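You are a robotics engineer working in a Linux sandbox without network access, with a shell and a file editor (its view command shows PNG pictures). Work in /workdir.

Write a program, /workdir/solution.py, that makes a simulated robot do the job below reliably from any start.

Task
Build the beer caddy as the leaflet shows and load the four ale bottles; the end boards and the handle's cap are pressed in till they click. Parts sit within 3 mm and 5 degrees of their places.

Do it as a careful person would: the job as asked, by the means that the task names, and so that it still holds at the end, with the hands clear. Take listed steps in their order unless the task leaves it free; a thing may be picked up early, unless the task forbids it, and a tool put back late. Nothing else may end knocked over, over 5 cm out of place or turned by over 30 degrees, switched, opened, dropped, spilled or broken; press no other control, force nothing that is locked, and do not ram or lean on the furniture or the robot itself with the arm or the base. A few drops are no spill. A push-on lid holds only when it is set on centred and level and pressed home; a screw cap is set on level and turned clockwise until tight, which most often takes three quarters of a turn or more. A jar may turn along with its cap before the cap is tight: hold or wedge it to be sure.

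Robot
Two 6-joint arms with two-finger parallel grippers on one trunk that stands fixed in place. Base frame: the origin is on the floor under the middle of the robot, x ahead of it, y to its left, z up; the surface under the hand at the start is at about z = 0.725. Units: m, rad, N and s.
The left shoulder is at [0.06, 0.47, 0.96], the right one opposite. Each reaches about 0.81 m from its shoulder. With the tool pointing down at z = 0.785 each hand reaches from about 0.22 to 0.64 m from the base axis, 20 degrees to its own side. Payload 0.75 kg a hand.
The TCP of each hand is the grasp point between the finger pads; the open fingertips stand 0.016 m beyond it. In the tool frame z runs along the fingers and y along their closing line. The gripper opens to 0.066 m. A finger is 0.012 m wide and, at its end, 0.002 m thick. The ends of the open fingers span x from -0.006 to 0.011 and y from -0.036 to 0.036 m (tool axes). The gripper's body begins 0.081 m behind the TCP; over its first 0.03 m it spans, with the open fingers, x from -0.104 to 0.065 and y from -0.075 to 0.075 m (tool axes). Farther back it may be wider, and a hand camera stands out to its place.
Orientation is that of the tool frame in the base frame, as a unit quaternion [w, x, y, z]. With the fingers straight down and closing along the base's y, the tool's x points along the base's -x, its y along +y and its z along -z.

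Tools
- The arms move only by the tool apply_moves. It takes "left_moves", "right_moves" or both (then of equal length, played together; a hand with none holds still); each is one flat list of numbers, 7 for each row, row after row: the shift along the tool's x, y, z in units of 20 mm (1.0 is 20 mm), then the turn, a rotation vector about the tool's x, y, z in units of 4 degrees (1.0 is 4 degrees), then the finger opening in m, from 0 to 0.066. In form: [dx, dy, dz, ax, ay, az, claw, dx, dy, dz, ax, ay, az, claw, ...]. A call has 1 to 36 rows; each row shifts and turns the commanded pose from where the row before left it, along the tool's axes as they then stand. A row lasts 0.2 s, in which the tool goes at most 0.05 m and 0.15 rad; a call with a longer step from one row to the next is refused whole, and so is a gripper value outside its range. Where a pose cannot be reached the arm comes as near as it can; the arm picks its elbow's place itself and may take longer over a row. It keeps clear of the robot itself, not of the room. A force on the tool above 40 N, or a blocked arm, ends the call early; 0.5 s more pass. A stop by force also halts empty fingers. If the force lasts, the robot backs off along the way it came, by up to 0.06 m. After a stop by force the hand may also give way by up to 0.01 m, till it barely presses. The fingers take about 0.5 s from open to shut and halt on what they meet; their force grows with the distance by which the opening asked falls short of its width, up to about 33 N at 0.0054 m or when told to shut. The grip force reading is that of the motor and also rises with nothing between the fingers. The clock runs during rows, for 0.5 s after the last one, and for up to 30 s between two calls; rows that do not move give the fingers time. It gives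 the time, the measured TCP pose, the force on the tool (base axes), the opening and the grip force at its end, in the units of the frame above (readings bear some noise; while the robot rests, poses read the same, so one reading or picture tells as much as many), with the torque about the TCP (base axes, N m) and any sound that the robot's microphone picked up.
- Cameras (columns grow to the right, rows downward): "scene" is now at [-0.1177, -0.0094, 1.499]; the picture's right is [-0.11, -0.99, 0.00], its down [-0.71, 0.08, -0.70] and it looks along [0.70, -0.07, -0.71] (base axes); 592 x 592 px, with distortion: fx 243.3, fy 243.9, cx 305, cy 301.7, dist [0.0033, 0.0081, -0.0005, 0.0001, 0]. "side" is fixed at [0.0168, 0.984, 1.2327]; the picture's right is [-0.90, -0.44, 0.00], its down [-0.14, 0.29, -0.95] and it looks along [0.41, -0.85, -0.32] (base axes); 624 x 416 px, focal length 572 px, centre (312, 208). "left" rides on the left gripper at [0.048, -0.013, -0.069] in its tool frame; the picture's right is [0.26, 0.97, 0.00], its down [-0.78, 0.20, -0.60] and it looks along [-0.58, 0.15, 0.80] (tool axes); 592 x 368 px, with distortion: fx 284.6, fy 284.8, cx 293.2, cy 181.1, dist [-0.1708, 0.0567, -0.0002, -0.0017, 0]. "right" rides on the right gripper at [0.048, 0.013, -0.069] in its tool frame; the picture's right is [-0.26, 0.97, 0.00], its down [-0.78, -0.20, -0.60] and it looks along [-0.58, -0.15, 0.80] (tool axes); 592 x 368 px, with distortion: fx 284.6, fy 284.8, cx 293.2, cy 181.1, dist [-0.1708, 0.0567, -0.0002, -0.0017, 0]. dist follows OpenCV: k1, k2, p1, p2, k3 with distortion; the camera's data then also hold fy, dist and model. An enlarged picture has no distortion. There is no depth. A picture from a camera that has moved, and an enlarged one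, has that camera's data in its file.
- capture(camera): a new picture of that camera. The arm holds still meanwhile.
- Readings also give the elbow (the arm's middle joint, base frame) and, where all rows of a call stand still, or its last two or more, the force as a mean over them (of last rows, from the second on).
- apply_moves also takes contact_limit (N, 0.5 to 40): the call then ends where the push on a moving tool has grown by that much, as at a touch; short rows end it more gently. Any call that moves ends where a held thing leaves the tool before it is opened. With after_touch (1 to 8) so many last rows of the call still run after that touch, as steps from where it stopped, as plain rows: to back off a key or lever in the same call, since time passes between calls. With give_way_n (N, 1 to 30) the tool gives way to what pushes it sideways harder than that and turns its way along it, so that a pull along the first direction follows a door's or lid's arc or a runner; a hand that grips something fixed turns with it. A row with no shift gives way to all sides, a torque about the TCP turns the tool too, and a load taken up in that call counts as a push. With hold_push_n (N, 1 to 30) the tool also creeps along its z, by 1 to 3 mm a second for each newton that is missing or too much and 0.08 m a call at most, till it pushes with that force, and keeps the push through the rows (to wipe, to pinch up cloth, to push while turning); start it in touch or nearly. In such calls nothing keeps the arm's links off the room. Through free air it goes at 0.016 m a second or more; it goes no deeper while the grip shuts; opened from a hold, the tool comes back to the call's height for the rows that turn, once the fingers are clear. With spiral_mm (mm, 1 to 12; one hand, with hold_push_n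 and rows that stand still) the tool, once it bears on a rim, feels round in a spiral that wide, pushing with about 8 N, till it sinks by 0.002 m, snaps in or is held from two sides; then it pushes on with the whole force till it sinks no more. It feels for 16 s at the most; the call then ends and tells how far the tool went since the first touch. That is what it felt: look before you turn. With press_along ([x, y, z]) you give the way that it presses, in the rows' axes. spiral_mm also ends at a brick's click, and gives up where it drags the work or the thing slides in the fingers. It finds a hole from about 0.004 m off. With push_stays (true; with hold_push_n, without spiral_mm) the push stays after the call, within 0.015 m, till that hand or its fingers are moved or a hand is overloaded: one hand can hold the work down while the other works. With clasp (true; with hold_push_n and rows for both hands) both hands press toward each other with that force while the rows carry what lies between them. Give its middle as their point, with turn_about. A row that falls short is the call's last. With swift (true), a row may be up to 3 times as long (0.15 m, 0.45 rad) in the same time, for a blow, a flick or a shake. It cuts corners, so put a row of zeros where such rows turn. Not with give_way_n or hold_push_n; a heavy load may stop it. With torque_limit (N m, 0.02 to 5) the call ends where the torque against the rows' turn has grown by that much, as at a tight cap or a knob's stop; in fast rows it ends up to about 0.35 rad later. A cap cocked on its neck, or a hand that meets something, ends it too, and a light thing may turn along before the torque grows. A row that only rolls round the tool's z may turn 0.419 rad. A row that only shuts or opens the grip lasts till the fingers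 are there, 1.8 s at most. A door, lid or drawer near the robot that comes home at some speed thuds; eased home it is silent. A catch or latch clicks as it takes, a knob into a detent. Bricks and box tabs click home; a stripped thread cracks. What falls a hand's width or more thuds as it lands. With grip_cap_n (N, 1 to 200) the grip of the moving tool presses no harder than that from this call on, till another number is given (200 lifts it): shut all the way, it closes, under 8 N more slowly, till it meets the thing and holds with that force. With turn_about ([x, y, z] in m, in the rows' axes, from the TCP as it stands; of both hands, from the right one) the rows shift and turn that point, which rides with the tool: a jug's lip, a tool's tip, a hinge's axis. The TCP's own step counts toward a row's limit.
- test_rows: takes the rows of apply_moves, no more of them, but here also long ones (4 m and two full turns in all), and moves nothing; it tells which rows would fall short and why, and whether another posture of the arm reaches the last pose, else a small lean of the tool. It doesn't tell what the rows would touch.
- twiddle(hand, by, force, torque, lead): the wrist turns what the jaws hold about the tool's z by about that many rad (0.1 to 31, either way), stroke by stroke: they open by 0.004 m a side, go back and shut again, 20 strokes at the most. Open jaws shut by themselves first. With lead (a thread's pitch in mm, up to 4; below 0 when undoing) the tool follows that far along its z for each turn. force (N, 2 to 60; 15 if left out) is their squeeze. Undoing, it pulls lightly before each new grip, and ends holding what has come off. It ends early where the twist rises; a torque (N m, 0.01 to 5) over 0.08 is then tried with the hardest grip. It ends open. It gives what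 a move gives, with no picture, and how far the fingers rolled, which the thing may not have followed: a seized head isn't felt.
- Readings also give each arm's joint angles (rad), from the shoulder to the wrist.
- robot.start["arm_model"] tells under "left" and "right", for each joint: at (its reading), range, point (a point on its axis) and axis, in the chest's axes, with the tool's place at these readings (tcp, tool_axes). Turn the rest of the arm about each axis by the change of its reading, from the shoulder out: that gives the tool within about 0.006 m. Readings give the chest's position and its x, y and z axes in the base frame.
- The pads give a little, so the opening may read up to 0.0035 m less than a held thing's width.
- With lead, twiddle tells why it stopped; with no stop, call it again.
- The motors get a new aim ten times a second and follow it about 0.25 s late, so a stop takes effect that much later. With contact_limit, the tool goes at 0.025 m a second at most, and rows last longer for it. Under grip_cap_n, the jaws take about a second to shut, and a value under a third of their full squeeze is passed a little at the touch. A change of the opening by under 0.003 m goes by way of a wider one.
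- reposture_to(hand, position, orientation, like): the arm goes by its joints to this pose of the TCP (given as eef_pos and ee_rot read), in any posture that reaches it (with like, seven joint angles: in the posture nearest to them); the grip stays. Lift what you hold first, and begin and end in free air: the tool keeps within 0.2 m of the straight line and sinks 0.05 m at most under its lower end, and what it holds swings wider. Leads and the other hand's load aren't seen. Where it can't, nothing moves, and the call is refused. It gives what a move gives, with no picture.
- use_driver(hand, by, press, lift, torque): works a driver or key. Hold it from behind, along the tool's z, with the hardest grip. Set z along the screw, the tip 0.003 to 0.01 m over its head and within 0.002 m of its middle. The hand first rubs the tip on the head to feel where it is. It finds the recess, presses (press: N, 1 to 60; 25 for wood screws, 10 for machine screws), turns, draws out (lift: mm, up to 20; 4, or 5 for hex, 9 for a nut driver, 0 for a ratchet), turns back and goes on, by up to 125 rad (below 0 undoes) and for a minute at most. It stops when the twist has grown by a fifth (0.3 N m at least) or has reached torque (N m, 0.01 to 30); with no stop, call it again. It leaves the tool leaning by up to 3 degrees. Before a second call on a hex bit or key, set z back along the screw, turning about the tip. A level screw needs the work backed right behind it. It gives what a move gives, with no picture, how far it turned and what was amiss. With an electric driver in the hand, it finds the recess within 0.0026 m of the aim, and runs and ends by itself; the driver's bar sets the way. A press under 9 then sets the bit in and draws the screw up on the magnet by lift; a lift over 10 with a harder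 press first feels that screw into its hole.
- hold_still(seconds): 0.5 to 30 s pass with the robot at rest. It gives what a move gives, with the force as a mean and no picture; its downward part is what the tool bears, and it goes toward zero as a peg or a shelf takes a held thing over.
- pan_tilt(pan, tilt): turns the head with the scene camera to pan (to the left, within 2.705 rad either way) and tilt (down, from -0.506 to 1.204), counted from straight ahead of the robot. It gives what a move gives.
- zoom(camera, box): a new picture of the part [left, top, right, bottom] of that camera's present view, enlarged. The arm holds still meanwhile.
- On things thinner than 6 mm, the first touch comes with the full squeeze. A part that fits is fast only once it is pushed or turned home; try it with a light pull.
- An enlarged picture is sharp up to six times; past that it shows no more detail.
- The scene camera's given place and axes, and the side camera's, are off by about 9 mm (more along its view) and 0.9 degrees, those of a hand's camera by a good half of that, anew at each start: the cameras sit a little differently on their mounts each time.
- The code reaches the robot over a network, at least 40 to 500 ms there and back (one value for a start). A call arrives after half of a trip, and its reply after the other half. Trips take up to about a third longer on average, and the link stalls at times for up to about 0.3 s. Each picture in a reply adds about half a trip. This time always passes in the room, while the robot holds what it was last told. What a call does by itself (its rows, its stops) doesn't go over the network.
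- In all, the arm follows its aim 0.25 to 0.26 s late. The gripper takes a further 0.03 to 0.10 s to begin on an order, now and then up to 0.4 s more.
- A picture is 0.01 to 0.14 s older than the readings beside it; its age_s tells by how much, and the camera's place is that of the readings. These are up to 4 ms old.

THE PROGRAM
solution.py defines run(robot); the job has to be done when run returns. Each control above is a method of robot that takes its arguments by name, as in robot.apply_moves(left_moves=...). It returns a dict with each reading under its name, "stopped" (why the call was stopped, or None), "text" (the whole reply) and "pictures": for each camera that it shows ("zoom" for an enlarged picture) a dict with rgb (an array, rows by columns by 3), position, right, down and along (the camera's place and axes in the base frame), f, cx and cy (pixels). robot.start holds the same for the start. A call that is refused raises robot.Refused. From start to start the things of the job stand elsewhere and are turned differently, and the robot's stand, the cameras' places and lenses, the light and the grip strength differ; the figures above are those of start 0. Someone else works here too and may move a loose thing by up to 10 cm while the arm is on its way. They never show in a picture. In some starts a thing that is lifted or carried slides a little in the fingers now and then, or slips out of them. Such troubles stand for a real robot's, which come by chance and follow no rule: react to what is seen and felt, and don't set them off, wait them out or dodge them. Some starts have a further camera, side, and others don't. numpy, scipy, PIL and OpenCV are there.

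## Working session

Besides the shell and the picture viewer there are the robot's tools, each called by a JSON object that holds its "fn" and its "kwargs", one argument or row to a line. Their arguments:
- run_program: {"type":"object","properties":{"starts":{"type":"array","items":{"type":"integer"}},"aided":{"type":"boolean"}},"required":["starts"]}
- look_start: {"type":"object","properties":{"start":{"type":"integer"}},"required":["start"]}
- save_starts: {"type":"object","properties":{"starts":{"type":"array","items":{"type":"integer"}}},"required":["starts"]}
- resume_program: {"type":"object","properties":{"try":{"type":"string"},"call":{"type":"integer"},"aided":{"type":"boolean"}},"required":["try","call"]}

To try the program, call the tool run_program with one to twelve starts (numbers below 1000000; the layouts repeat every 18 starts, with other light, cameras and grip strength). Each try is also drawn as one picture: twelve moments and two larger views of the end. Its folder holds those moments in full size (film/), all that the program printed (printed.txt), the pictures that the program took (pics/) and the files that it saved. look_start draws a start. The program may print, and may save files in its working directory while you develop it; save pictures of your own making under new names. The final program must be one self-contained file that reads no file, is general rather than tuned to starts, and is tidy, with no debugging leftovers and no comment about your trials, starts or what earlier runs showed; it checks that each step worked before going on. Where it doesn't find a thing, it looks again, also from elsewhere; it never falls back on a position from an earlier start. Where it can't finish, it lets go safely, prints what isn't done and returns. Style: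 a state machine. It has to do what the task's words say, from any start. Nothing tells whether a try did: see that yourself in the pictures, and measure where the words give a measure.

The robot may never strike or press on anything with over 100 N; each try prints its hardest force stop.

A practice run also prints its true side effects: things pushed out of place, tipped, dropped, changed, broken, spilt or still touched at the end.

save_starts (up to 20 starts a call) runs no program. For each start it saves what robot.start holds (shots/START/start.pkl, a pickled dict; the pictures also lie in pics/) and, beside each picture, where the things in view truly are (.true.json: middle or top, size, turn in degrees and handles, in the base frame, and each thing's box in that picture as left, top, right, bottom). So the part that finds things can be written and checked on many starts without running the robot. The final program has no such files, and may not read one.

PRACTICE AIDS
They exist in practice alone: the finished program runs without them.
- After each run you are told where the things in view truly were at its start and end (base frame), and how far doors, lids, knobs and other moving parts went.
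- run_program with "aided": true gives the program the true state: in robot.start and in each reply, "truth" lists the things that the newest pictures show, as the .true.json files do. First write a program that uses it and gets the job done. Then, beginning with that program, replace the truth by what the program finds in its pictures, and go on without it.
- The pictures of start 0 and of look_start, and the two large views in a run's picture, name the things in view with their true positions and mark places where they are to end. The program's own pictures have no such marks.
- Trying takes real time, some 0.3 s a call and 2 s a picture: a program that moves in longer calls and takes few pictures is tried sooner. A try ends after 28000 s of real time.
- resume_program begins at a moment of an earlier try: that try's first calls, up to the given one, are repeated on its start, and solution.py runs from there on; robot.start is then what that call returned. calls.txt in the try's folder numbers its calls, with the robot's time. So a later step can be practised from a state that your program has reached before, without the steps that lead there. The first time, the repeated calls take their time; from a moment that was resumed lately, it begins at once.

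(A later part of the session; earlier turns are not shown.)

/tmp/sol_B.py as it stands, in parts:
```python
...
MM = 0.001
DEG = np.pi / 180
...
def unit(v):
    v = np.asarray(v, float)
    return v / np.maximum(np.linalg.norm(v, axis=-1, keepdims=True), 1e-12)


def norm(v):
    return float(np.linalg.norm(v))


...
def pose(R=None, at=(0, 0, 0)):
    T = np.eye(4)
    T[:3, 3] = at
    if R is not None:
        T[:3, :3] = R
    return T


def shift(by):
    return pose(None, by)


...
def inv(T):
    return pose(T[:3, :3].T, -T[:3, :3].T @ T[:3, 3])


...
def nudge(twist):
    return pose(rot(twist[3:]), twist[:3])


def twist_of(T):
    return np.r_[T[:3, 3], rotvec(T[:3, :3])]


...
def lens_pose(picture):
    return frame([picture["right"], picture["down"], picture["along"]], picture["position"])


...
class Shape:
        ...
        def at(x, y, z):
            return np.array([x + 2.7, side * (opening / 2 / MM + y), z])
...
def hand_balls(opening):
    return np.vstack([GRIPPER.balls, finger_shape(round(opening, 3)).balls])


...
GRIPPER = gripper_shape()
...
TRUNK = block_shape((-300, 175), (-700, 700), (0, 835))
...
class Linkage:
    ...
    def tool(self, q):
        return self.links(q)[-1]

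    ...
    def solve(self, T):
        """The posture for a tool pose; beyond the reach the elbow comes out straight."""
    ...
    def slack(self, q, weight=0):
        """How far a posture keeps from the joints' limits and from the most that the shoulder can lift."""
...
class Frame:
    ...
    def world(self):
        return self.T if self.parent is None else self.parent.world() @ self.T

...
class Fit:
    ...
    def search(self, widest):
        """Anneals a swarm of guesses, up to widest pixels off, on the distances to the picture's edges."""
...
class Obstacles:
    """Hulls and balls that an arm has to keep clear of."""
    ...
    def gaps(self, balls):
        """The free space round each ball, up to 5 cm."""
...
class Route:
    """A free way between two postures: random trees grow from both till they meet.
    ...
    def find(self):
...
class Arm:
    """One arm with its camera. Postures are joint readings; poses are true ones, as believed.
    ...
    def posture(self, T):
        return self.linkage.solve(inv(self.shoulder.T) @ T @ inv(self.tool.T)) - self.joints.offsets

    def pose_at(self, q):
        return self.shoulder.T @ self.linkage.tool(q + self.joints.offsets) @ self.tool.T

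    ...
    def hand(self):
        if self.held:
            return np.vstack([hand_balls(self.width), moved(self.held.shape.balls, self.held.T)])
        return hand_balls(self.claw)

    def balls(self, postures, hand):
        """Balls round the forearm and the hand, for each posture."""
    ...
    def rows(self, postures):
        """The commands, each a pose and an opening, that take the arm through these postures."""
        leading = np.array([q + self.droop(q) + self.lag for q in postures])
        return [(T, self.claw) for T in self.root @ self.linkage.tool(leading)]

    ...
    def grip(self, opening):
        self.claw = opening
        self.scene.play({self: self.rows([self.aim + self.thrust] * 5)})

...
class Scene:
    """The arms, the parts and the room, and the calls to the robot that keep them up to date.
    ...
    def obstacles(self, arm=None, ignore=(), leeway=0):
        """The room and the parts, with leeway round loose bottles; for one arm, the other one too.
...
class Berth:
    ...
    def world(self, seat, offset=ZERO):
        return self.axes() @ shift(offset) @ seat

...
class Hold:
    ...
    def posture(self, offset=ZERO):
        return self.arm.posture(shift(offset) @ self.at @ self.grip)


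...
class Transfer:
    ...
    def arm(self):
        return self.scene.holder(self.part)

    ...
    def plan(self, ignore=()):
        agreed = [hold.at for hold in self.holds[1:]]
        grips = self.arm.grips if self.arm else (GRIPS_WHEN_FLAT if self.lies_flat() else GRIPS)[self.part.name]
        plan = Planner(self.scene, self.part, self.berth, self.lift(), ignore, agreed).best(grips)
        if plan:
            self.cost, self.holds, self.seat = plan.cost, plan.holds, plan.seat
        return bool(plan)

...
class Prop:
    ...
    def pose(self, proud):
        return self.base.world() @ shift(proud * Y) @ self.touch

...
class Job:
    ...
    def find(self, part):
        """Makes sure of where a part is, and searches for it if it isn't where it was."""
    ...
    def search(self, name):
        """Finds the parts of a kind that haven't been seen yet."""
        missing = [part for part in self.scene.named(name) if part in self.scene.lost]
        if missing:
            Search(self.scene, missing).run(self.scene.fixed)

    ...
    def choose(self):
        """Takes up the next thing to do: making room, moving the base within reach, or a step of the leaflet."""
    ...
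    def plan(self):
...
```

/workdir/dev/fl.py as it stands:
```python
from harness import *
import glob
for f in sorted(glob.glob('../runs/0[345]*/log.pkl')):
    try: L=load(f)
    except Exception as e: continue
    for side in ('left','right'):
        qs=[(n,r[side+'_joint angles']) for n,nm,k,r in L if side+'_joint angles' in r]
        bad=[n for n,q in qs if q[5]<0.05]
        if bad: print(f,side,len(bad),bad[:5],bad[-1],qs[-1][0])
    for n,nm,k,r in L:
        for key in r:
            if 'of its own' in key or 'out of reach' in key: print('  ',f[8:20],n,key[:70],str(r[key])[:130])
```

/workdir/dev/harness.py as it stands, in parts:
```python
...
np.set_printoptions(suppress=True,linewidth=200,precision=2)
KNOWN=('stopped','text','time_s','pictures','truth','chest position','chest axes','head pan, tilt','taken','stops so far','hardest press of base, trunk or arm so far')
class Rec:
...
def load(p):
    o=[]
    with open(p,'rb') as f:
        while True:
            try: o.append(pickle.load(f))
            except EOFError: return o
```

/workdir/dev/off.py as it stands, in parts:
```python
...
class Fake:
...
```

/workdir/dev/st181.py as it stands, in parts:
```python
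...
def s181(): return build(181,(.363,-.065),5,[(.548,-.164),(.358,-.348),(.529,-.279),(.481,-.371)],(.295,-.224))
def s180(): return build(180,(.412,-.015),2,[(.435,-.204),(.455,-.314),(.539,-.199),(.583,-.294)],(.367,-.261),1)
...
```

```bash
cd /workdir/dev; sed -i "s/'of its own' in key or //" fl.py; python3 fl.py | cut -c1-250 | tail -30; cat > tr181.py <<'E'
from st181 import *
import json
def run(robot):
    J=s181(); S=J.scene; a=S.right; J.choose(); T=J.transfer; T.plan(); h=T.holds[0]; ready=h.at@h.grip@shift(-h.kind.back*Z)
    start=Arm(S,'right').command; a.claw=h.kind.opening
    for n in (588,577,564):
        d=json.load(open('/workdir/runs/056_start181/pics/%d_zoom.json'%n)); q0=a.posture(lens_pose(d)@inv(a.mount))
        way=Route(a,[q0,a.posture(ready)],S.obstacles(a),a.hand(),None).find()
        way=[q0]+way[::max(1,len(way)//25+1)]+[way[-1],way[-1]+a.SHIVER[0],way[-1]+a.SHIVER[1],h.posture()]
        a.command=start; mv=[]
        for P,c in a.rows(way):
            st=twist_of(inv(a.command)@P); mv+=np.r_[st[:3]/.02,st[3:]/(4*DEG),c].tolist(); a.command=a.command@nudge(st)
        r=robot.test_rows(right_moves=mv); print(n,len(way),r['text'][:700])
        if n==588:
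            for i,q in enumerate(way): print(i+1,q,a.pose_at(q)[:3,3])
E
cat > ../solution.py <<'E'
import sys; sys.path.insert(0,'/workdir/dev')
from tr181 import run
E
```

```text
   039_start45/ 448 right hand out of reach, approached as far as the arm can row 23 (row 23: joint 6 at its end (1 is at the shoulder); short by 0.012 m and 0.052 rad)
   041_start70/ 60 left hand out of reach, approached as far as the arm can row 4 (row 4: the arm would meet the robot's body; short by 0.004 m and 0.0 rad)
```

{"fn": "run_program", "kwargs": {
  "starts": [181],
  "aided": true
}}

```text
start 181: the program ran to its end; ended at 1 s after 3 calls; force stops 0; side effects: none; picture: runs/058_start181/film.png
truly, at the start (base frame, m): caddy base middle [0.474, -0.084, 0.736], turned -90.0 degrees; caddy slat middle [0.383, 0.155, 0.753], turned -88.0 degrees; caddy slat middle [0.428, 0.157, 0.753], turned -88.0 degrees; caddy handle middle [0.328, 0.148, 0.751], turned 2.0 degrees; ale bottle middle [0.353, -0.253, 0.828], turned -178.0 degrees; ale bottle middle [0.358, -0.348, 0.828], turned -57.0 degrees; ale bottle middle [0.529, -0.279, 0.828], turned -72.0 degrees; ale bottle middle [0.481, -0.371, 0.828], turned 110.0 degrees; caddy end board middle [0.475, 0.158, 0.837], turned 2.0 degrees; caddy end board middle [0.525, 0.16, 0.837], turned 2.0 degrees; handle end cap middle [0.316, -0.079, 0.734], turned -142.0 degrees; parts rack middle [0.423, 0.157, 0.745], turned -88.0 degrees; whole butter stick middle [0.34, 0.35, 0.747], turned -90.0 degrees; mill hopper middle [0.39, -0.475, 0.752], turned -90.0 degrees; mill spindle middle [0.515, -0.48, 0.791], turned -90.0 degrees; leaflet middle [0.677, -0.065, 0.83], turned -92.0 degrees
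truly, at the end (base frame, m): caddy base middle [0.474, -0.084, 0.736], turned -90.0 degrees; caddy slat middle [0.383, 0.155, 0.753], turned -88.0 degrees; caddy slat middle [0.428, 0.157, 0.753], turned -88.0 degrees; caddy handle middle [0.328, 0.148, 0.751], turned 2.0 degrees; ale bottle middle [0.353, -0.253, 0.828], turned -178.0 degrees; ale bottle middle [0.358, -0.348, 0.828], turned -57.0 degrees; ale bottle middle [0.529, -0.279, 0.828], turned -72.0 degrees; ale bottle middle [0.481, -0.371, 0.828], turned 110.0 degrees; caddy end board middle [0.475, 0.158, 0.837], turned 2.0 degrees; caddy end board middle [0.525, 0.16, 0.837], turned 2.0 degrees; handle end cap middle [0.316, -0.079, 0.734], turned -142.0 degrees; parts rack middle [0.423, 0.157, 0.745], turned -88.0 degrees; whole butter stick middle [0.34, 0.35, 0.747], turned -90.0 degrees; mill hopper middle [0.39, -0.475, 0.752], turned -90.0 degrees; mill spindle middle [0.515, -0.48, 0.791], turned -90.0 degrees; leaflet middle [0.677, -0.065, 0.83], turned -92.0 degrees
588 26 right hand would fall short: row 21, 22, 23, 25 (row 21: the arm would meet the robot's body; short by 0.004 m and 0.017 rad; another posture of the arm reaches the last pose)
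1 [ 0.67 -0.13  2.46  0.32  0.66  0.07] [ 0.25 -0.27  0.87]
2 [ 0.67 -0.13  2.46  0.34  0.66  0.08] [ 0.25 -0.27  0.87]
3 [ 0.65 -0.16  2.48  0.42  0.68  0.12] [ 0.24 -0.27  0.87]
4 [ 0.63 -0.19  2.51  0.53  0.7   0.17] [ 0.23 -0.26  0.88]
5 [ 0.62 -0.23  2.53  0.63  0.72  0.22] [ 0.22 -0.26  0.88]
6 [ 0.6  -0.26  2.56  0.73  0.74  0.27] [ 0.22 -0.26  0.89]
7 [ 0.58 -0.29  2.58  0.83  0.76  0.32] [ 0.21 -0.25  0.9 ]
8 [ 0.56 -0.33  2.61  0.94  0.78  0.37] [ 0.21 -0.25  0.91]
9 [ 0.54 -0.36  2.63  1.04  0.8   0.41] [ 0.2  -0.24  0.92]
10 [ 0.53 -0.38  2.64  1.09  0.81  0.44] [ 0.2  -0.24  0.93]
11 [ 0.54 -0.34  2.64  1.17  0.79  0.43] [ 0.2  -0.23  0.93]
12 [ 0.55 -0.26  2.64  1.33  0.77  0.43] [ 0.21 -0.22  0.92]
13 [ 0.57 -0.18  2.65  1.5   0.75  0.42] [ 0.22 -0.21  0.91]
14 [ 0.58 -0.1   2.65  1.66  0.73  0.41] [ 0.23 -0.2   0.9 ]
15 [ 0.6  -0.02  2.65  1.82  0.71  0.4 ] [ 0.24 -0.19  0.89]
16 [0.61 0.05 2.65 1.98 0.69 0.4 ] [ 0.25 -0.19  0.87]
17 [0.63 0.13 2.65 2.15 0.67 0.39] [ 0.26 -0.2   0.85]
18 [0.64 0.2  2.65 2.28 0.66 0.38] [ 0.27 -0.2   0.83]
19 [0.64 0.22 2.65 2.35 0.65 0.35] [ 0.27 -0.21  0.82]
20 [0.62 0.3  2.68 2.53 0.62 0.18] [ 0.28 -0.23  0.79]
21 [0.6  0.34 2.7  2.63 0.61 0.08] [ 0.28 -0.25  0.77]
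22 [0.6  0.34 2.7  2.63 0.61 0.08] [ 0.28 -0.25  0.77]
23 [0.6  0.34 2.7  2.63 0.61 0.08] [ 0.28 -0.25  0.77]
24 [0.61 0.38 2.66 2.65 0.62 0.1 ] [ 0.28 -0.24  0.77]
25 [0.59 0.29 2.73 2.62 0.59 0.06] [ 0.27 -0.26  0.78]
26 [0.65 0.5  2.59 2.73 0.66 0.03] [ 0.29 -0.23  0.74]
577 24 right hand would fall short: row 20, 21, 23 (row 20: the arm would meet the robot's body; short by 0.004 m and 0.017 rad; another posture of the arm reaches the last pose)
564 27 right hand would fall short: row 23, 24, 26 (row 23: the arm would meet the robot's body; short by 0.005 m and 0.052 rad; another posture of the arm reaches the last pose)
```

```bash
cd /workdir/dev; cat > body.py <<'E'
from st181 import *
def cases(S,N):
    R=np.random.default_rng(1); out=[]; O=Obstacles(TRUNK.hulls)
    while len(out)<N:
        a=S.arms[len(out)%2]; sg=np.sign(a.root[1,3])
        T=pose(Rotation.random(random_state=R).as_matrix(),(R.uniform(.2,.42),sg*R.uniform(.0,.5),R.choice([R.uniform(.735,.82),R.uniform(.735,1.0)])))
        if T[2,2]>0.1: continue
        way=unit((a.root[:3,3]-T[:3,3])*(1,R.uniform(0,1),0))
        qs=a.linkage.solve(inv(a.root)@np.array([shift(k*.005*way)@T for k in range(26)]))
        sl=a.linkage.slack(qs); n=np.argmin(np.r_[sl>0,False])
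        if n<8 or np.ptp(qs[:n],axis=0).max()>1.5: continue
        qs=qs[:n]; b=a.balls(qs,GRIPPER.balls)[:,9:]
        g=np.minimum(O.gaps(b),np.linalg.norm(b[...,:2]-a.root[:2,3],axis=2)-b[...,3]-.11).min(1)
        if g[0]<.035 or g[-1]>.01: continue
        out.append((a,np.vstack([np.linspace(a.q,qs[0],11)[1:-1],qs])))
    return out
def run(robot):
    S=Scene(robot); res=[]; t=time.time()
    for a,qs in cases(S,260):
        c=a.reading; mv=[]
        for P in a.root@a.linkage.tool(qs):
            st=twist_of(inv(c)@P); mv+=np.r_[st[:3]/.02,st[3:]/(4*DEG),.048].tolist(); c=c@nudge(st)
        try: res.append((a.side,qs,robot.test_rows(**{a.side+'_moves':mv})['text']))
        except robot.Refused as e: pass
        if time.time()-t>150: break
    pickle.dump(res,open('body.pkl','wb')); print(len(res))
if __name__=='__main__':
    t=time.time(); cases(Scene(Fake(181)),20); print(time.time()-t)
E
python3 body.py; cat > ../solution.py <<'E'
import sys; sys.path.insert(0,'/workdir/dev')
from body import run
E
cat > st180.py <<'E'
from st181 import *
J=s180(); S=J.scene; a=S.left; print('room',S.room[:3,3])
for sq in (0,4,8):
  S.squeeze=sq*MM
  for k in range(2):
    J.choose(); T=J.transfer
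    if not T.plan(): print('no plan'); break
    h=T.holds[-1]; print(sq,[x.arm.side for x in T.holds],'cost %.1f'%T.cost,h.grip[:3,3]*1e3,h.grip[:3,2])
    O=S.obstacles(ignore=[T.part])
    for d in (65,45,20,0):
        P=T.berth.world(T.seat,d*MM*Z)@h.grip; q=h.arm.posture(P); b=h.arm.balls(q[None],GRIPPER.balls)
        g=O.gaps(b)[0]; hs=[Obstacles([x]).gaps(b).min() for x in O.hulls]
        print('   ',d,q,P[:3,3],'slack %.3f gap %.1f ball %d hull %d'%(h.arm.linkage.slack(q),g.min()*1e3,g.argmin(),np.argmin(hs)),b[0,g.argmin()])
E
python3 st180.py
```

```text
0.08916044235229492
room [0.31 0.2  0.72]
0 ['left'] cost 6.5 [  0.   -11.16  32.25] [ 0.   -0.5  -0.87]
    65 [0.74 0.99 0.64 0.4  1.17 2.24] [ 0.49 -0.02  0.89] slack 0.231 gap 22.9 ball 36 hull 39 [0.45 0.02 0.95 0.01]
    45 [0.74 1.   0.68 0.41 1.12 2.21] [ 0.49 -0.02  0.87] slack 0.219 gap 22.5 ball 42 hull 39 [0.47 0.04 0.93 0.01]
    20 [0.74 1.03 0.72 0.43 1.06 2.19] [ 0.49 -0.02  0.84] slack 0.195 gap 12.8 ball 42 hull 38 [0.47 0.04 0.91 0.01]
    0 [0.74 1.05 0.73 0.44 1.02 2.16] [ 0.49 -0.02  0.82] slack 0.170 gap 7.4 ball 42 hull 38 [0.47 0.04 0.89 0.01]
0 ['left'] cost 6.5 [  0.   -11.16  32.25] [ 0.   -0.5  -0.87]
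    65 [0.74 0.99 0.64 0.4  1.17 2.24] [ 0.49 -0.02  0.89] slack 0.231 gap 22.9 ball 36 hull 39 [0.45 0.02 0.95 0.01]
    45 [0.74 1.   0.68 0.41 1.12 2.21] [ 0.49 -0.02  0.87] slack 0.219 gap 22.5 ball 42 hull 39 [0.47 0.04 0.93 0.01]
    20 [0.74 1.03 0.72 0.43 1.06 2.19] [ 0.49 -0.02  0.84] slack 0.195 gap 12.8 ball 42 hull 38 [0.47 0.04 0.91 0.01]
    0 [0.74 1.05 0.73 0.44 1.02 2.16] [ 0.49 -0.02  0.82] slack 0.170 gap 7.4 ball 42 hull 38 [0.47 0.04 0.89 0.01]
4 ['left'] cost 6.5 [  0.   -11.16  32.25] [ 0.   -0.5  -0.87]
    65 [0.74 0.99 0.64 0.4  1.17 2.24] [ 0.49 -0.02  0.89] slack 0.231 gap 22.9 ball 36 hull 39 [0.45 0.02 0.95 0.01]
    45 [0.74 1.   0.68 0.41 1.12 2.21] [ 0.49 -0.02  0.87] slack 0.219 gap 22.5 ball 42 hull 39 [0.47 0.04 0.93 0.01]
    20 [0.74 1.03 0.72 0.43 1.06 2.19] [ 0.49 -0.02  0.84] slack 0.195 gap 12.8 ball 42 hull 38 [0.47 0.04 0.91 0.01]
    0 [0.74 1.05 0.73 0.44 1.02 2.16] [ 0.49 -0.02  0.82] slack 0.170 gap 7.4 ball 42 hull 38 [0.47 0.04 0.89 0.01]
4 ['left'] cost 6.5 [  0.   -11.16  32.25] [ 0.   -0.5  -0.87]
    65 [0.74 0.99 0.64 0.4  1.17 2.24] [ 0.49 -0.02  0.89] slack 0.231 gap 22.9 ball 36 hull 39 [0.45 0.02 0.95 0.01]
    45 [0.74 1.   0.68 0.41 1.12 2.21] [ 0.49 -0.02  0.87] slack 0.219 gap 22.5 ball 42 hull 39 [0.47 0.04 0.93 0.01]
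    20 [0.74 1.03 0.72 0.43 1.06 2.19] [ 0.49 -0.02  0.84] slack 0.195 gap 12.8 ball 42 hull 38 [0.47 0.04 0.91 0.01]
    0 [0.74 1.05 0.73 0.44 1.02 2.16] [ 0.49 -0.02  0.82] slack 0.170 gap 7.4 ball 42 hull 38 [0.47 0.04 0.89 0.01]
8 ['left'] cost 6.5 [  0.   -11.16  32.25] [ 0.   -0.5  -0.87]
    65 [0.74 0.99 0.64 0.4  1.17 2.24] [ 0.49 -0.02  0.89] slack 0.231 gap 22.9 ball 36 hull 39 [0.45 0.02 0.95 0.01]
    45 [0.74 1.   0.68 0.41 1.12 2.21] [ 0.49 -0.02  0.87] slack 0.219 gap 22.5 ball 42 hull 39 [0.47 0.04 0.93 0.01]
    20 [0.74 1.03 0.72 0.43 1.06 2.19] [ 0.49 -0.02  0.84] slack 0.195 gap 12.8 ball 42 hull 38 [0.47 0.04 0.91 0.01]
    0 [0.74 1.05 0.73 0.44 1.02 2.16] [ 0.49 -0.02  0.82] slack 0.170 gap 7.4 ball 42 hull 38 [0.47 0.04 0.89 0.01]
8 ['left'] cost 6.5 [  0.   -11.16  32.25] [ 0.   -0.5  -0.87]
    65 [0.74 0.99 0.64 0.4  1.17 2.24] [ 0.49 -0.02  0.89] slack 0.231 gap 22.9 ball 36 hull 39 [0.45 0.02 0.95 0.01]
    45 [0.74 1.   0.68 0.41 1.12 2.21] [ 0.49 -0.02  0.87] slack 0.219 gap 22.5 ball 42 hull 39 [0.47 0.04 0.93 0.01]
    20 [0.74 1.03 0.72 0.43 1.06 2.19] [ 0.49 -0.02  0.84] slack 0.195 gap 12.8 ball 42 hull 38 [0.47 0.04 0.91 0.01]
    0 [0.74 1.05 0.73 0.44 1.02 2.16] [ 0.49 -0.02  0.82] slack 0.170 gap 7.4 ball 42 hull 38 [0.47 0.04 0.89 0.01]
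```

{"fn": "run_program", "kwargs": {
  "starts": [181],
  "aided": true
}}

```text
start 181: the program ran to its end; ended at 18 s after 260 calls; force stops 0; side effects: none; picture: runs/059_start181/film.png
truly, at the start (base frame, m): caddy base middle [0.474, -0.084, 0.736], turned -90.0 degrees; caddy slat middle [0.383, 0.155, 0.753], turned -88.0 degrees; caddy slat middle [0.428, 0.157, 0.753], turned -88.0 degrees; caddy handle middle [0.328, 0.148, 0.751], turned 2.0 degrees; ale bottle middle [0.353, -0.253, 0.828], turned -178.0 degrees; ale bottle middle [0.358, -0.348, 0.828], turned -57.0 degrees; ale bottle middle [0.529, -0.279, 0.828], turned -72.0 degrees; ale bottle middle [0.481, -0.371, 0.828], turned 110.0 degrees; caddy end board middle [0.475, 0.158, 0.837], turned 2.0 degrees; caddy end board middle [0.525, 0.16, 0.837], turned 2.0 degrees; handle end cap middle [0.316, -0.079, 0.734], turned -142.0 degrees; parts rack middle [0.423, 0.157, 0.745], turned -88.0 degrees; whole butter stick middle [0.34, 0.35, 0.747], turned -90.0 degrees; mill hopper middle [0.39, -0.475, 0.752], turned -90.0 degrees; mill spindle middle [0.515, -0.48, 0.791], turned -90.0 degrees; leaflet middle [0.677, -0.065, 0.83], turned -92.0 degrees
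truly, at the end (base frame, m): caddy base middle [0.474, -0.084, 0.736], turned -90.0 degrees; caddy slat middle [0.383, 0.155, 0.753], turned -88.0 degrees; caddy slat middle [0.428, 0.157, 0.753], turned -88.0 degrees; caddy handle middle [0.328, 0.148, 0.751], turned 2.0 degrees; ale bottle middle [0.353, -0.253, 0.828], turned -178.0 degrees; ale bottle middle [0.358, -0.348, 0.828], turned -57.0 degrees; ale bottle middle [0.529, -0.279, 0.828], turned -72.0 degrees; ale bottle middle [0.481, -0.371, 0.828], turned 110.0 degrees; caddy end board middle [0.475, 0.158, 0.837], turned 2.0 degrees; caddy end board middle [0.525, 0.16, 0.837], turned 2.0 degrees; handle end cap middle [0.316, -0.079, 0.734], turned -142.0 degrees; parts rack middle [0.423, 0.157, 0.745], turned -88.0 degrees; whole butter stick middle [0.34, 0.35, 0.747], turned -90.0 degrees; mill hopper middle [0.39, -0.475, 0.752], turned -90.0 degrees; mill spindle middle [0.515, -0.48, 0.791], turned -90.0 degrees; leaflet middle [0.677, -0.065, 0.83], turned -92.0 degrees
260
```

```bash
cd /workdir/dev; cp /tmp/sol_B.py ../solution.py; cat > body2.py <<'E'
from st181 import *
import collections
S=Scene(Fake(181)); res=pickle.load(open('../runs/059_start181/body.pkl','rb')); O=Obstacles(TRUNK.hulls)
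print(collections.Counter(re.sub(r'[\d.]+','#',(re.findall(r'\(row \d+: ([^;]*)',t) or [t])[0]) for s,q,t in res))
hit=[]; free=[]
for s,qs,t in res:
    a=getattr(S,s); m=re.search(r'\(row (\d+): ([^;]*)',t); k=int(m[1])-1 if m else len(qs)
    B=a.balls(qs,hand_balls(.048)); B[...,1]*=np.sign(a.root[1,3])
    free+=list(B[:k])
    if m and 'body' in m[2] and k>9: hit.append((qs[k],B[k],a))
pickle.dump(([h[:2] for h in hit],free),open('/tmp/body.pkl','wb'))
for q,B,a in sorted(hit,key=lambda h:-O.gaps(h[1]).min())[:45]:
    g=O.gaps(B); c=np.linalg.norm(B[9:,:2]-(.06,.47),axis=1)-B[9:,3]
    print(q,'trunk %.0f b%d'%(g.min()*1e3,g.argmin()),(B[g.argmin()]*1e3).round(),'axis %.0f b%d'%(c.min()*1e3,c.argmin()+9),(B[9+c.argmin()]*1e3).round())
print(len(hit),np.sort([round(O.gaps(h[1]).min()*1e3) for h in hit]))
B=S.right.balls(np.array([[0.6,0.34,2.7,2.63,0.61,0.08]]),hand_balls(.048))[0]; B[:,1]*=-1
g=O.gaps(B); c=np.linalg.norm(B[9:,:2]-(.06,.47),axis=1)-B[9:,3]; print('181',g.min()*1e3,g.argmin(),B[g.argmin()]*1e3,c.min()*1e3,B[9+c.argmin()]*1e3)
E
python3 body2.py
```

```text
Counter({"the arm would meet the robot's body": 147, 'every row is in reach': 113})
[-0.34 -0.11  2.43  0.19  1.62 -2.97] trunk 50 b0 [  86.  479. 1265.   42.] axis 68 b62 [150. 486. 915.  24.]
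[-0.9  -0.18  2.71  1.03  1.43  1.83] trunk 43 b29 [220. 545. 913.  35.] axis 26 b23 [120. 496. 964.  39.]
[0.   0.24 2.37 0.2  1.77 1.27] trunk 24 b88 [208. 438. 891.  32.] axis 57 b62 [134. 438. 935.  24.]
[ 0.88 -0.47  2.65 -0.27  1.18  2.77] trunk 18 b54 [153. 400. 877.  24.] axis 42 b23 [ 141.  466. 1027.   39.]
[0.2  0.29 2.32 0.01 1.76 1.2 ] trunk 12 b69 [218. 435. 879.  32.] axis 63 b73 [145. 454. 924.  24.]
[ 0.26  0.05  2.67 -0.63  0.57 -1.85] trunk 4 b23 [169. 396. 878.  39.] axis 77 b43 [160. 412. 883.  39.]
[-0.32  0.36  2.56  1.1   1.37  1.61] trunk 2 b43 [171. 474. 876.  39.] axis 68 b23 [167. 469. 893.  39.]
[0.83 0.32 2.33 0.11 1.82 0.23] trunk 0 b25 [214. 295. 870.  39.] axis 59 b73 [116. 409. 922.  24.]
[-0.06  0.51  2.91  2.14  1.78  2.05] trunk -1 b29 [209. 351. 868.  35.] axis 56 b53 [179. 473. 905.  63.]
[ 0.3   0.4   2.31 -0.24  1.53  1.66] trunk -7 b73 [191. 478. 822.  24.] axis 84 b54 [167. 481. 868.  24.]
[-0.16 -0.05  2.76  1.35  0.24  1.17] trunk -10 b43 [177. 520. 864.  39.] axis 88 b43 [177. 520. 864.  39.]
[ 0.52 -0.29  2.7   0.5   1.07 -0.06] trunk -11 b81 [126. 356. 847.  24.] axis 69 b47 [114. 382. 950.  34.]
[-0.33  0.52  2.57  1.31  0.99  1.96] trunk -14 b44 [189. 450. 860.  39.] axis 81 b43 [177. 442. 861.  39.]
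[1.07 0.52 1.91 0.13 0.77 2.85] trunk -17 b17 [193.  97. 852.  35.] axis 253 b23 [202. 215. 878.  39.]
[ 1.05  0.63  2.08 -0.47  1.5   2.57] trunk -18 b10 [184. 276. 852.  35.] axis 162 b73 [209. 359. 805.  24.]
[-0.2   0.53  2.22  0.05  1.43  0.71] trunk -18 b54 [180. 499. 822.  24.] axis 100 b54 [180. 499. 822.  24.]
[ 0.37  0.13  2.45  0.32  1.   -0.7 ] trunk -19 b54 [180. 344. 820.  24.] axis 126 b27 [202. 397. 906.  34.]
[ 0.39  0.18  2.57 -0.34  0.82 -1.32] trunk -19 b69 [188. 445. 837.  32.] axis 86 b38 [178. 442. 885.  35.]
[1.04 0.73 1.52 0.17 1.63 2.18] trunk -19 b73 [180. 160. 815.  24.] axis 303 b81 [183. 167. 817.  24.]
[ 0.21  0.78  2.31  1.15  1.47 -0.59] trunk -19 b54 [179. 259. 798.  24.] axis 152 b18 [210. 358. 787.  35.]
[ 0.45  0.21  2.39  0.07  1.09 -1.01] trunk -20 b73 [179. 388. 817.  24.] axis 121 b73 [179. 388. 817.  24.]
[ 0.3   0.28  2.41  0.57  1.09 -2.74] trunk -20 b81 [179. 343. 806.  24.] axis 129 b29 [211. 406. 883.  35.]
[-0.59  0.54  2.34  0.32  1.51  1.59] trunk -20 b62 [179. 472. 807.  24.] axis 83 b81 [166. 461. 856.  24.]
[ 0.53  0.29  2.47 -0.23  0.89  1.82] trunk -20 b80 [187. 402. 829.  32.] axis 105 b9 [183. 404. 879.  35.]
[0.71 0.29 2.36 0.58 0.7  2.13] trunk -20 b88 [187. 255. 832.  32.] axis 143 b43 [204. 360. 877.  39.]
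[ 0.33  0.64  2.17  0.65  1.39 -1.37] trunk -20 b54 [178. 295. 813.  24.] axis 173 b27 [242. 371. 840.  34.]
[-0.78 -0.02  2.75  0.8   0.82 -0.92] trunk -20 b61 [187. 529. 835.  32.] axis 75 b27 [160. 513. 882.  34.]
[ 1.1   0.18  2.43 -0.56  0.4   1.11] trunk -20 b91 [188. 194. 846.  33.] axis 203 b53 [181. 233. 982.  63.]
[ 1.15  1.04  1.73 -1.08  1.73 -1.95] trunk -20 b43 [194. 241. 774.  39.] axis 226 b43 [194. 241. 774.  39.]
[0.84 0.94 1.46 0.92 1.57 1.78] trunk -21 b81 [178.  79. 802.  24.] axis 323 b43 [292. 192. 800.  39.]
[ 0.34  0.47  2.36 -0.07  1.06 -1.58] trunk -21 b62 [178. 441. 777.  24.] axis 98 b62 [178. 441. 777.  24.]
[ 0.46  0.77  2.05 -0.07  1.79  0.6 ] trunk -21 b54 [178. 401. 819.  24.] axis 113 b54 [178. 401. 819.  24.]
[0.41 0.76 2.15 0.97 1.33 0.68] trunk -21 b62 [177. 244. 778.  24.] axis 183 b38 [223. 326. 823.  35.]
[ 0.56  0.89  1.88  0.83  1.66 -0.9 ] trunk -21 b73 [177. 206. 816.  24.] axis 230 b27 [250. 287. 813.  34.]
[0.7  0.43 2.33 0.15 0.79 2.9 ] trunk -21 b38 [189. 263. 836.  35.] axis 122 b23 [181. 363. 887.  39.]
[ 0.57  0.86  2.12 -0.24  1.46 -1.38] trunk -22 b62 [177. 450. 783.  24.] axis 95 b62 [177. 450. 783.  24.]
[0.41 0.41 2.34 0.87 1.09 1.17] trunk -22 b81 [177. 262. 809.  24.] axis 168 b29 [201. 325. 889.  35.]
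[ 0.72  0.89  1.75  0.93  1.41 -1.23] trunk -22 b54 [177. 136. 772.  24.] axis 287 b27 [246. 208. 794.  34.]
[ 0.71 -0.03  2.62 -0.23  0.61  2.  ] trunk -22 b60 [184. 358. 840.  31.] axis 100 b38 [167. 388. 893.  35.]
[1.03 0.7  1.69 0.45 0.97 2.86] trunk -22 b38 [186.  57. 848.  35.] axis 290 b43 [209. 177. 862.  39.]
[-0.2   0.56  2.34  0.21  1.08  1.06] trunk -22 b81 [177. 465. 766.  24.] axis 93 b81 [177. 465. 766.  24.]
[-0.17  0.93  2.02  0.07  1.57  0.38] trunk -22 b54 [177. 498. 773.  24.] axis 96 b54 [177. 498. 773.  24.]
[ 0.86  0.82  1.82  0.07  1.49 -0.65] trunk -22 b81 [177. 279. 756.  24.] axis 196 b73 [178. 285. 761.  24.]
[ 0.58  0.55  2.19  0.86  1.12 -2.82] trunk -22 b81 [177. 237. 774.  24.] axis 194 b29 [220. 306. 838.  35.]
[ 0.18 -0.13  2.6   0.11  1.03 -2.33] trunk -22 b73 [176. 450. 835.  24.] axis 80 b29 [175. 474. 938.  35.]
147 [-79 -66 -42 -41 -41 -40 -40 -39 -37 -37 -37 -36 -36 -36 -36 -35 -35 -35 -34 -34 -34 -33 -33 -33 -33 -33 -32 -32 -32 -32 -32 -31 -31 -31 -31 -31 -31 -31 -31 -31 -31 -31 -31 -31 -31 -30 -30 -30 -30
 -30 -30 -29 -29 -29 -29 -29 -28 -28 -28 -28 -28 -28 -27 -27 -27 -27 -27 -27 -27 -27 -27 -27 -27 -26 -26 -26 -26 -26 -26 -26 -26 -25 -25 -25 -25 -25 -24 -24 -24 -24 -24 -23 -23 -23 -23 -23 -23 -23
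 -22 -22 -22 -22 -22 -22 -22 -22 -22 -22 -22 -22 -22 -22 -21 -21 -21 -21 -21 -21 -20 -20 -20 -20 -20 -20 -20 -20 -20 -19 -19 -19 -19 -18 -18 -17 -14 -11 -10  -7  -1   0   2   4  12  18  24  43  50]
181 -19.118908643722538 29 [190.88 272.39 829.48  35.  ] 125.49077725492016 [196.02 377.51 790.1   39.  ]
```

```bash
cd /workdir; cat > /tmp/mont.py <<'E'
import sys,glob,cv2,numpy as np,json
d=sys.argv[1]; calls=[l.split() for l in open(d+'/calls.txt') if l.split()[-1]=='zoom']; fs=sorted(glob.glob(d+'/pics/*_zoom.png'))
assert len(calls)==len(fs),(len(calls),len(fs))
t0,t1=float(sys.argv[2]),float(sys.argv[3]); ims=[]
for c,f in zip(calls,fs):
    j=json.load(open(f[:-3]+'json'))
    if t0<=float(c[1])<=t1 and j['position'][2]<1.4 and j['position'][1]<0.9:
        im=cv2.imread(f); s=min(256/im.shape[1],170/im.shape[0]); im=cv2.resize(im,None,fx=s,fy=s,interpolation=cv2.INTER_AREA)
        o=np.zeros((172,258,3),np.uint8); o[:im.shape[0],:im.shape[1]]=im; cv2.putText(o,'%s %ss p%s'%(c[0],c[1],f[-12:-9]),(2,14),0,.45,(0,255,255),1); ims.append(o)
while len(ims)%6: ims.append(0*ims[0])
cv2.imwrite(sys.argv[4],np.vstack([np.hstack(ims[i:i+6]) for i in range(0,len(ims),6)])); print(len(ims))
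E
python3 /tmp/mont.py runs/056_start180 425 700 /tmp/m1.png; python3 /tmp/mont.py runs/056_start180 700 850 /tmp/m2.png; cd dev; python3 -c "
from harness import *
L=load('../runs/041_start70/log.pkl')
for n,nm,k,r in L[57:60]: print(n,nm,{a:len(b)//7 for a,b in k.items() if 'moves' in a},r.get('time_s'),r['text'][:260].replace('\n','|'))
L=load('../runs/039_start45/log.pkl')
for n,nm,k,r in L[446:448]: print(n,nm,{a:len(b)//7 for a,b in k.items() if 'moves' in a},r.get('time_s'),r['text'][:260].replace('\n','|'))
"
```

```text
66
30
58 apply_moves {'left_moves': 18} 123.3 time_s: 123.3|left_eef_pos: [0.321, 0.1345, 0.8899]|left_ee_rot: [-0.156, 0.748, 0.195, 0.615]|left_ft_force: [0.2, -0.6, 0.7]|left_mean force: [0.25, 0.05, 0.7]|left_wrist_torque: [0.04, -0.02, 0.02]|left_gripper_width: 0.0461|left_grasp_force: 0.0|left_joint
59 zoom {} None 1.05 times; it has an f, cx and cy of its own
60 apply_moves {'left_moves': 17} 125.1 time_s: 125.1|left_eef_pos: [0.3174, 0.1341, 0.88]|left_ee_rot: [-0.158, 0.747, 0.195, 0.616]|left_ft_force: [-0.9, 2.1, 1.1]|left_wrist_torque: [0.02, -0.02, -0.05]|left_gripper_width: 0.0461|left_grasp_force: 0.0|left_joint angles: [1.374, 0.723, 0.0, 1.707,
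447 apply_moves {'right_moves': 36} 1030.8 time_s: 1030.8|left_eef_pos: [0.3732, 0.1871, 0.9261]|left_ee_rot: [0.365, 0.349, 0.611, -0.61]|left_ft_force: [0.3, -0.7, 0.7]|left_wrist_torque: [0.01, 0.01, 0.03]|left_gripper_width: 0.0055|left_grasp_force: 0.1|left_joint angles: [0.264, 0.492, 0.0, 2.217,
448 apply_moves {'right_moves': 36} 1036.0 time_s: 1036.0|left_eef_pos: [0.3733, 0.1871, 0.9263]|left_ee_rot: [-0.365, -0.349, -0.61, 0.611]|left_ft_force: [1.0, -0.5, -0.2]|left_wrist_torque: [0.0, 0.03, 0.0]|left_gripper_width: 0.0055|left_grasp_force: 0.0|left_joint angles: [0.264, 0.492, 0.0, 2.217
```

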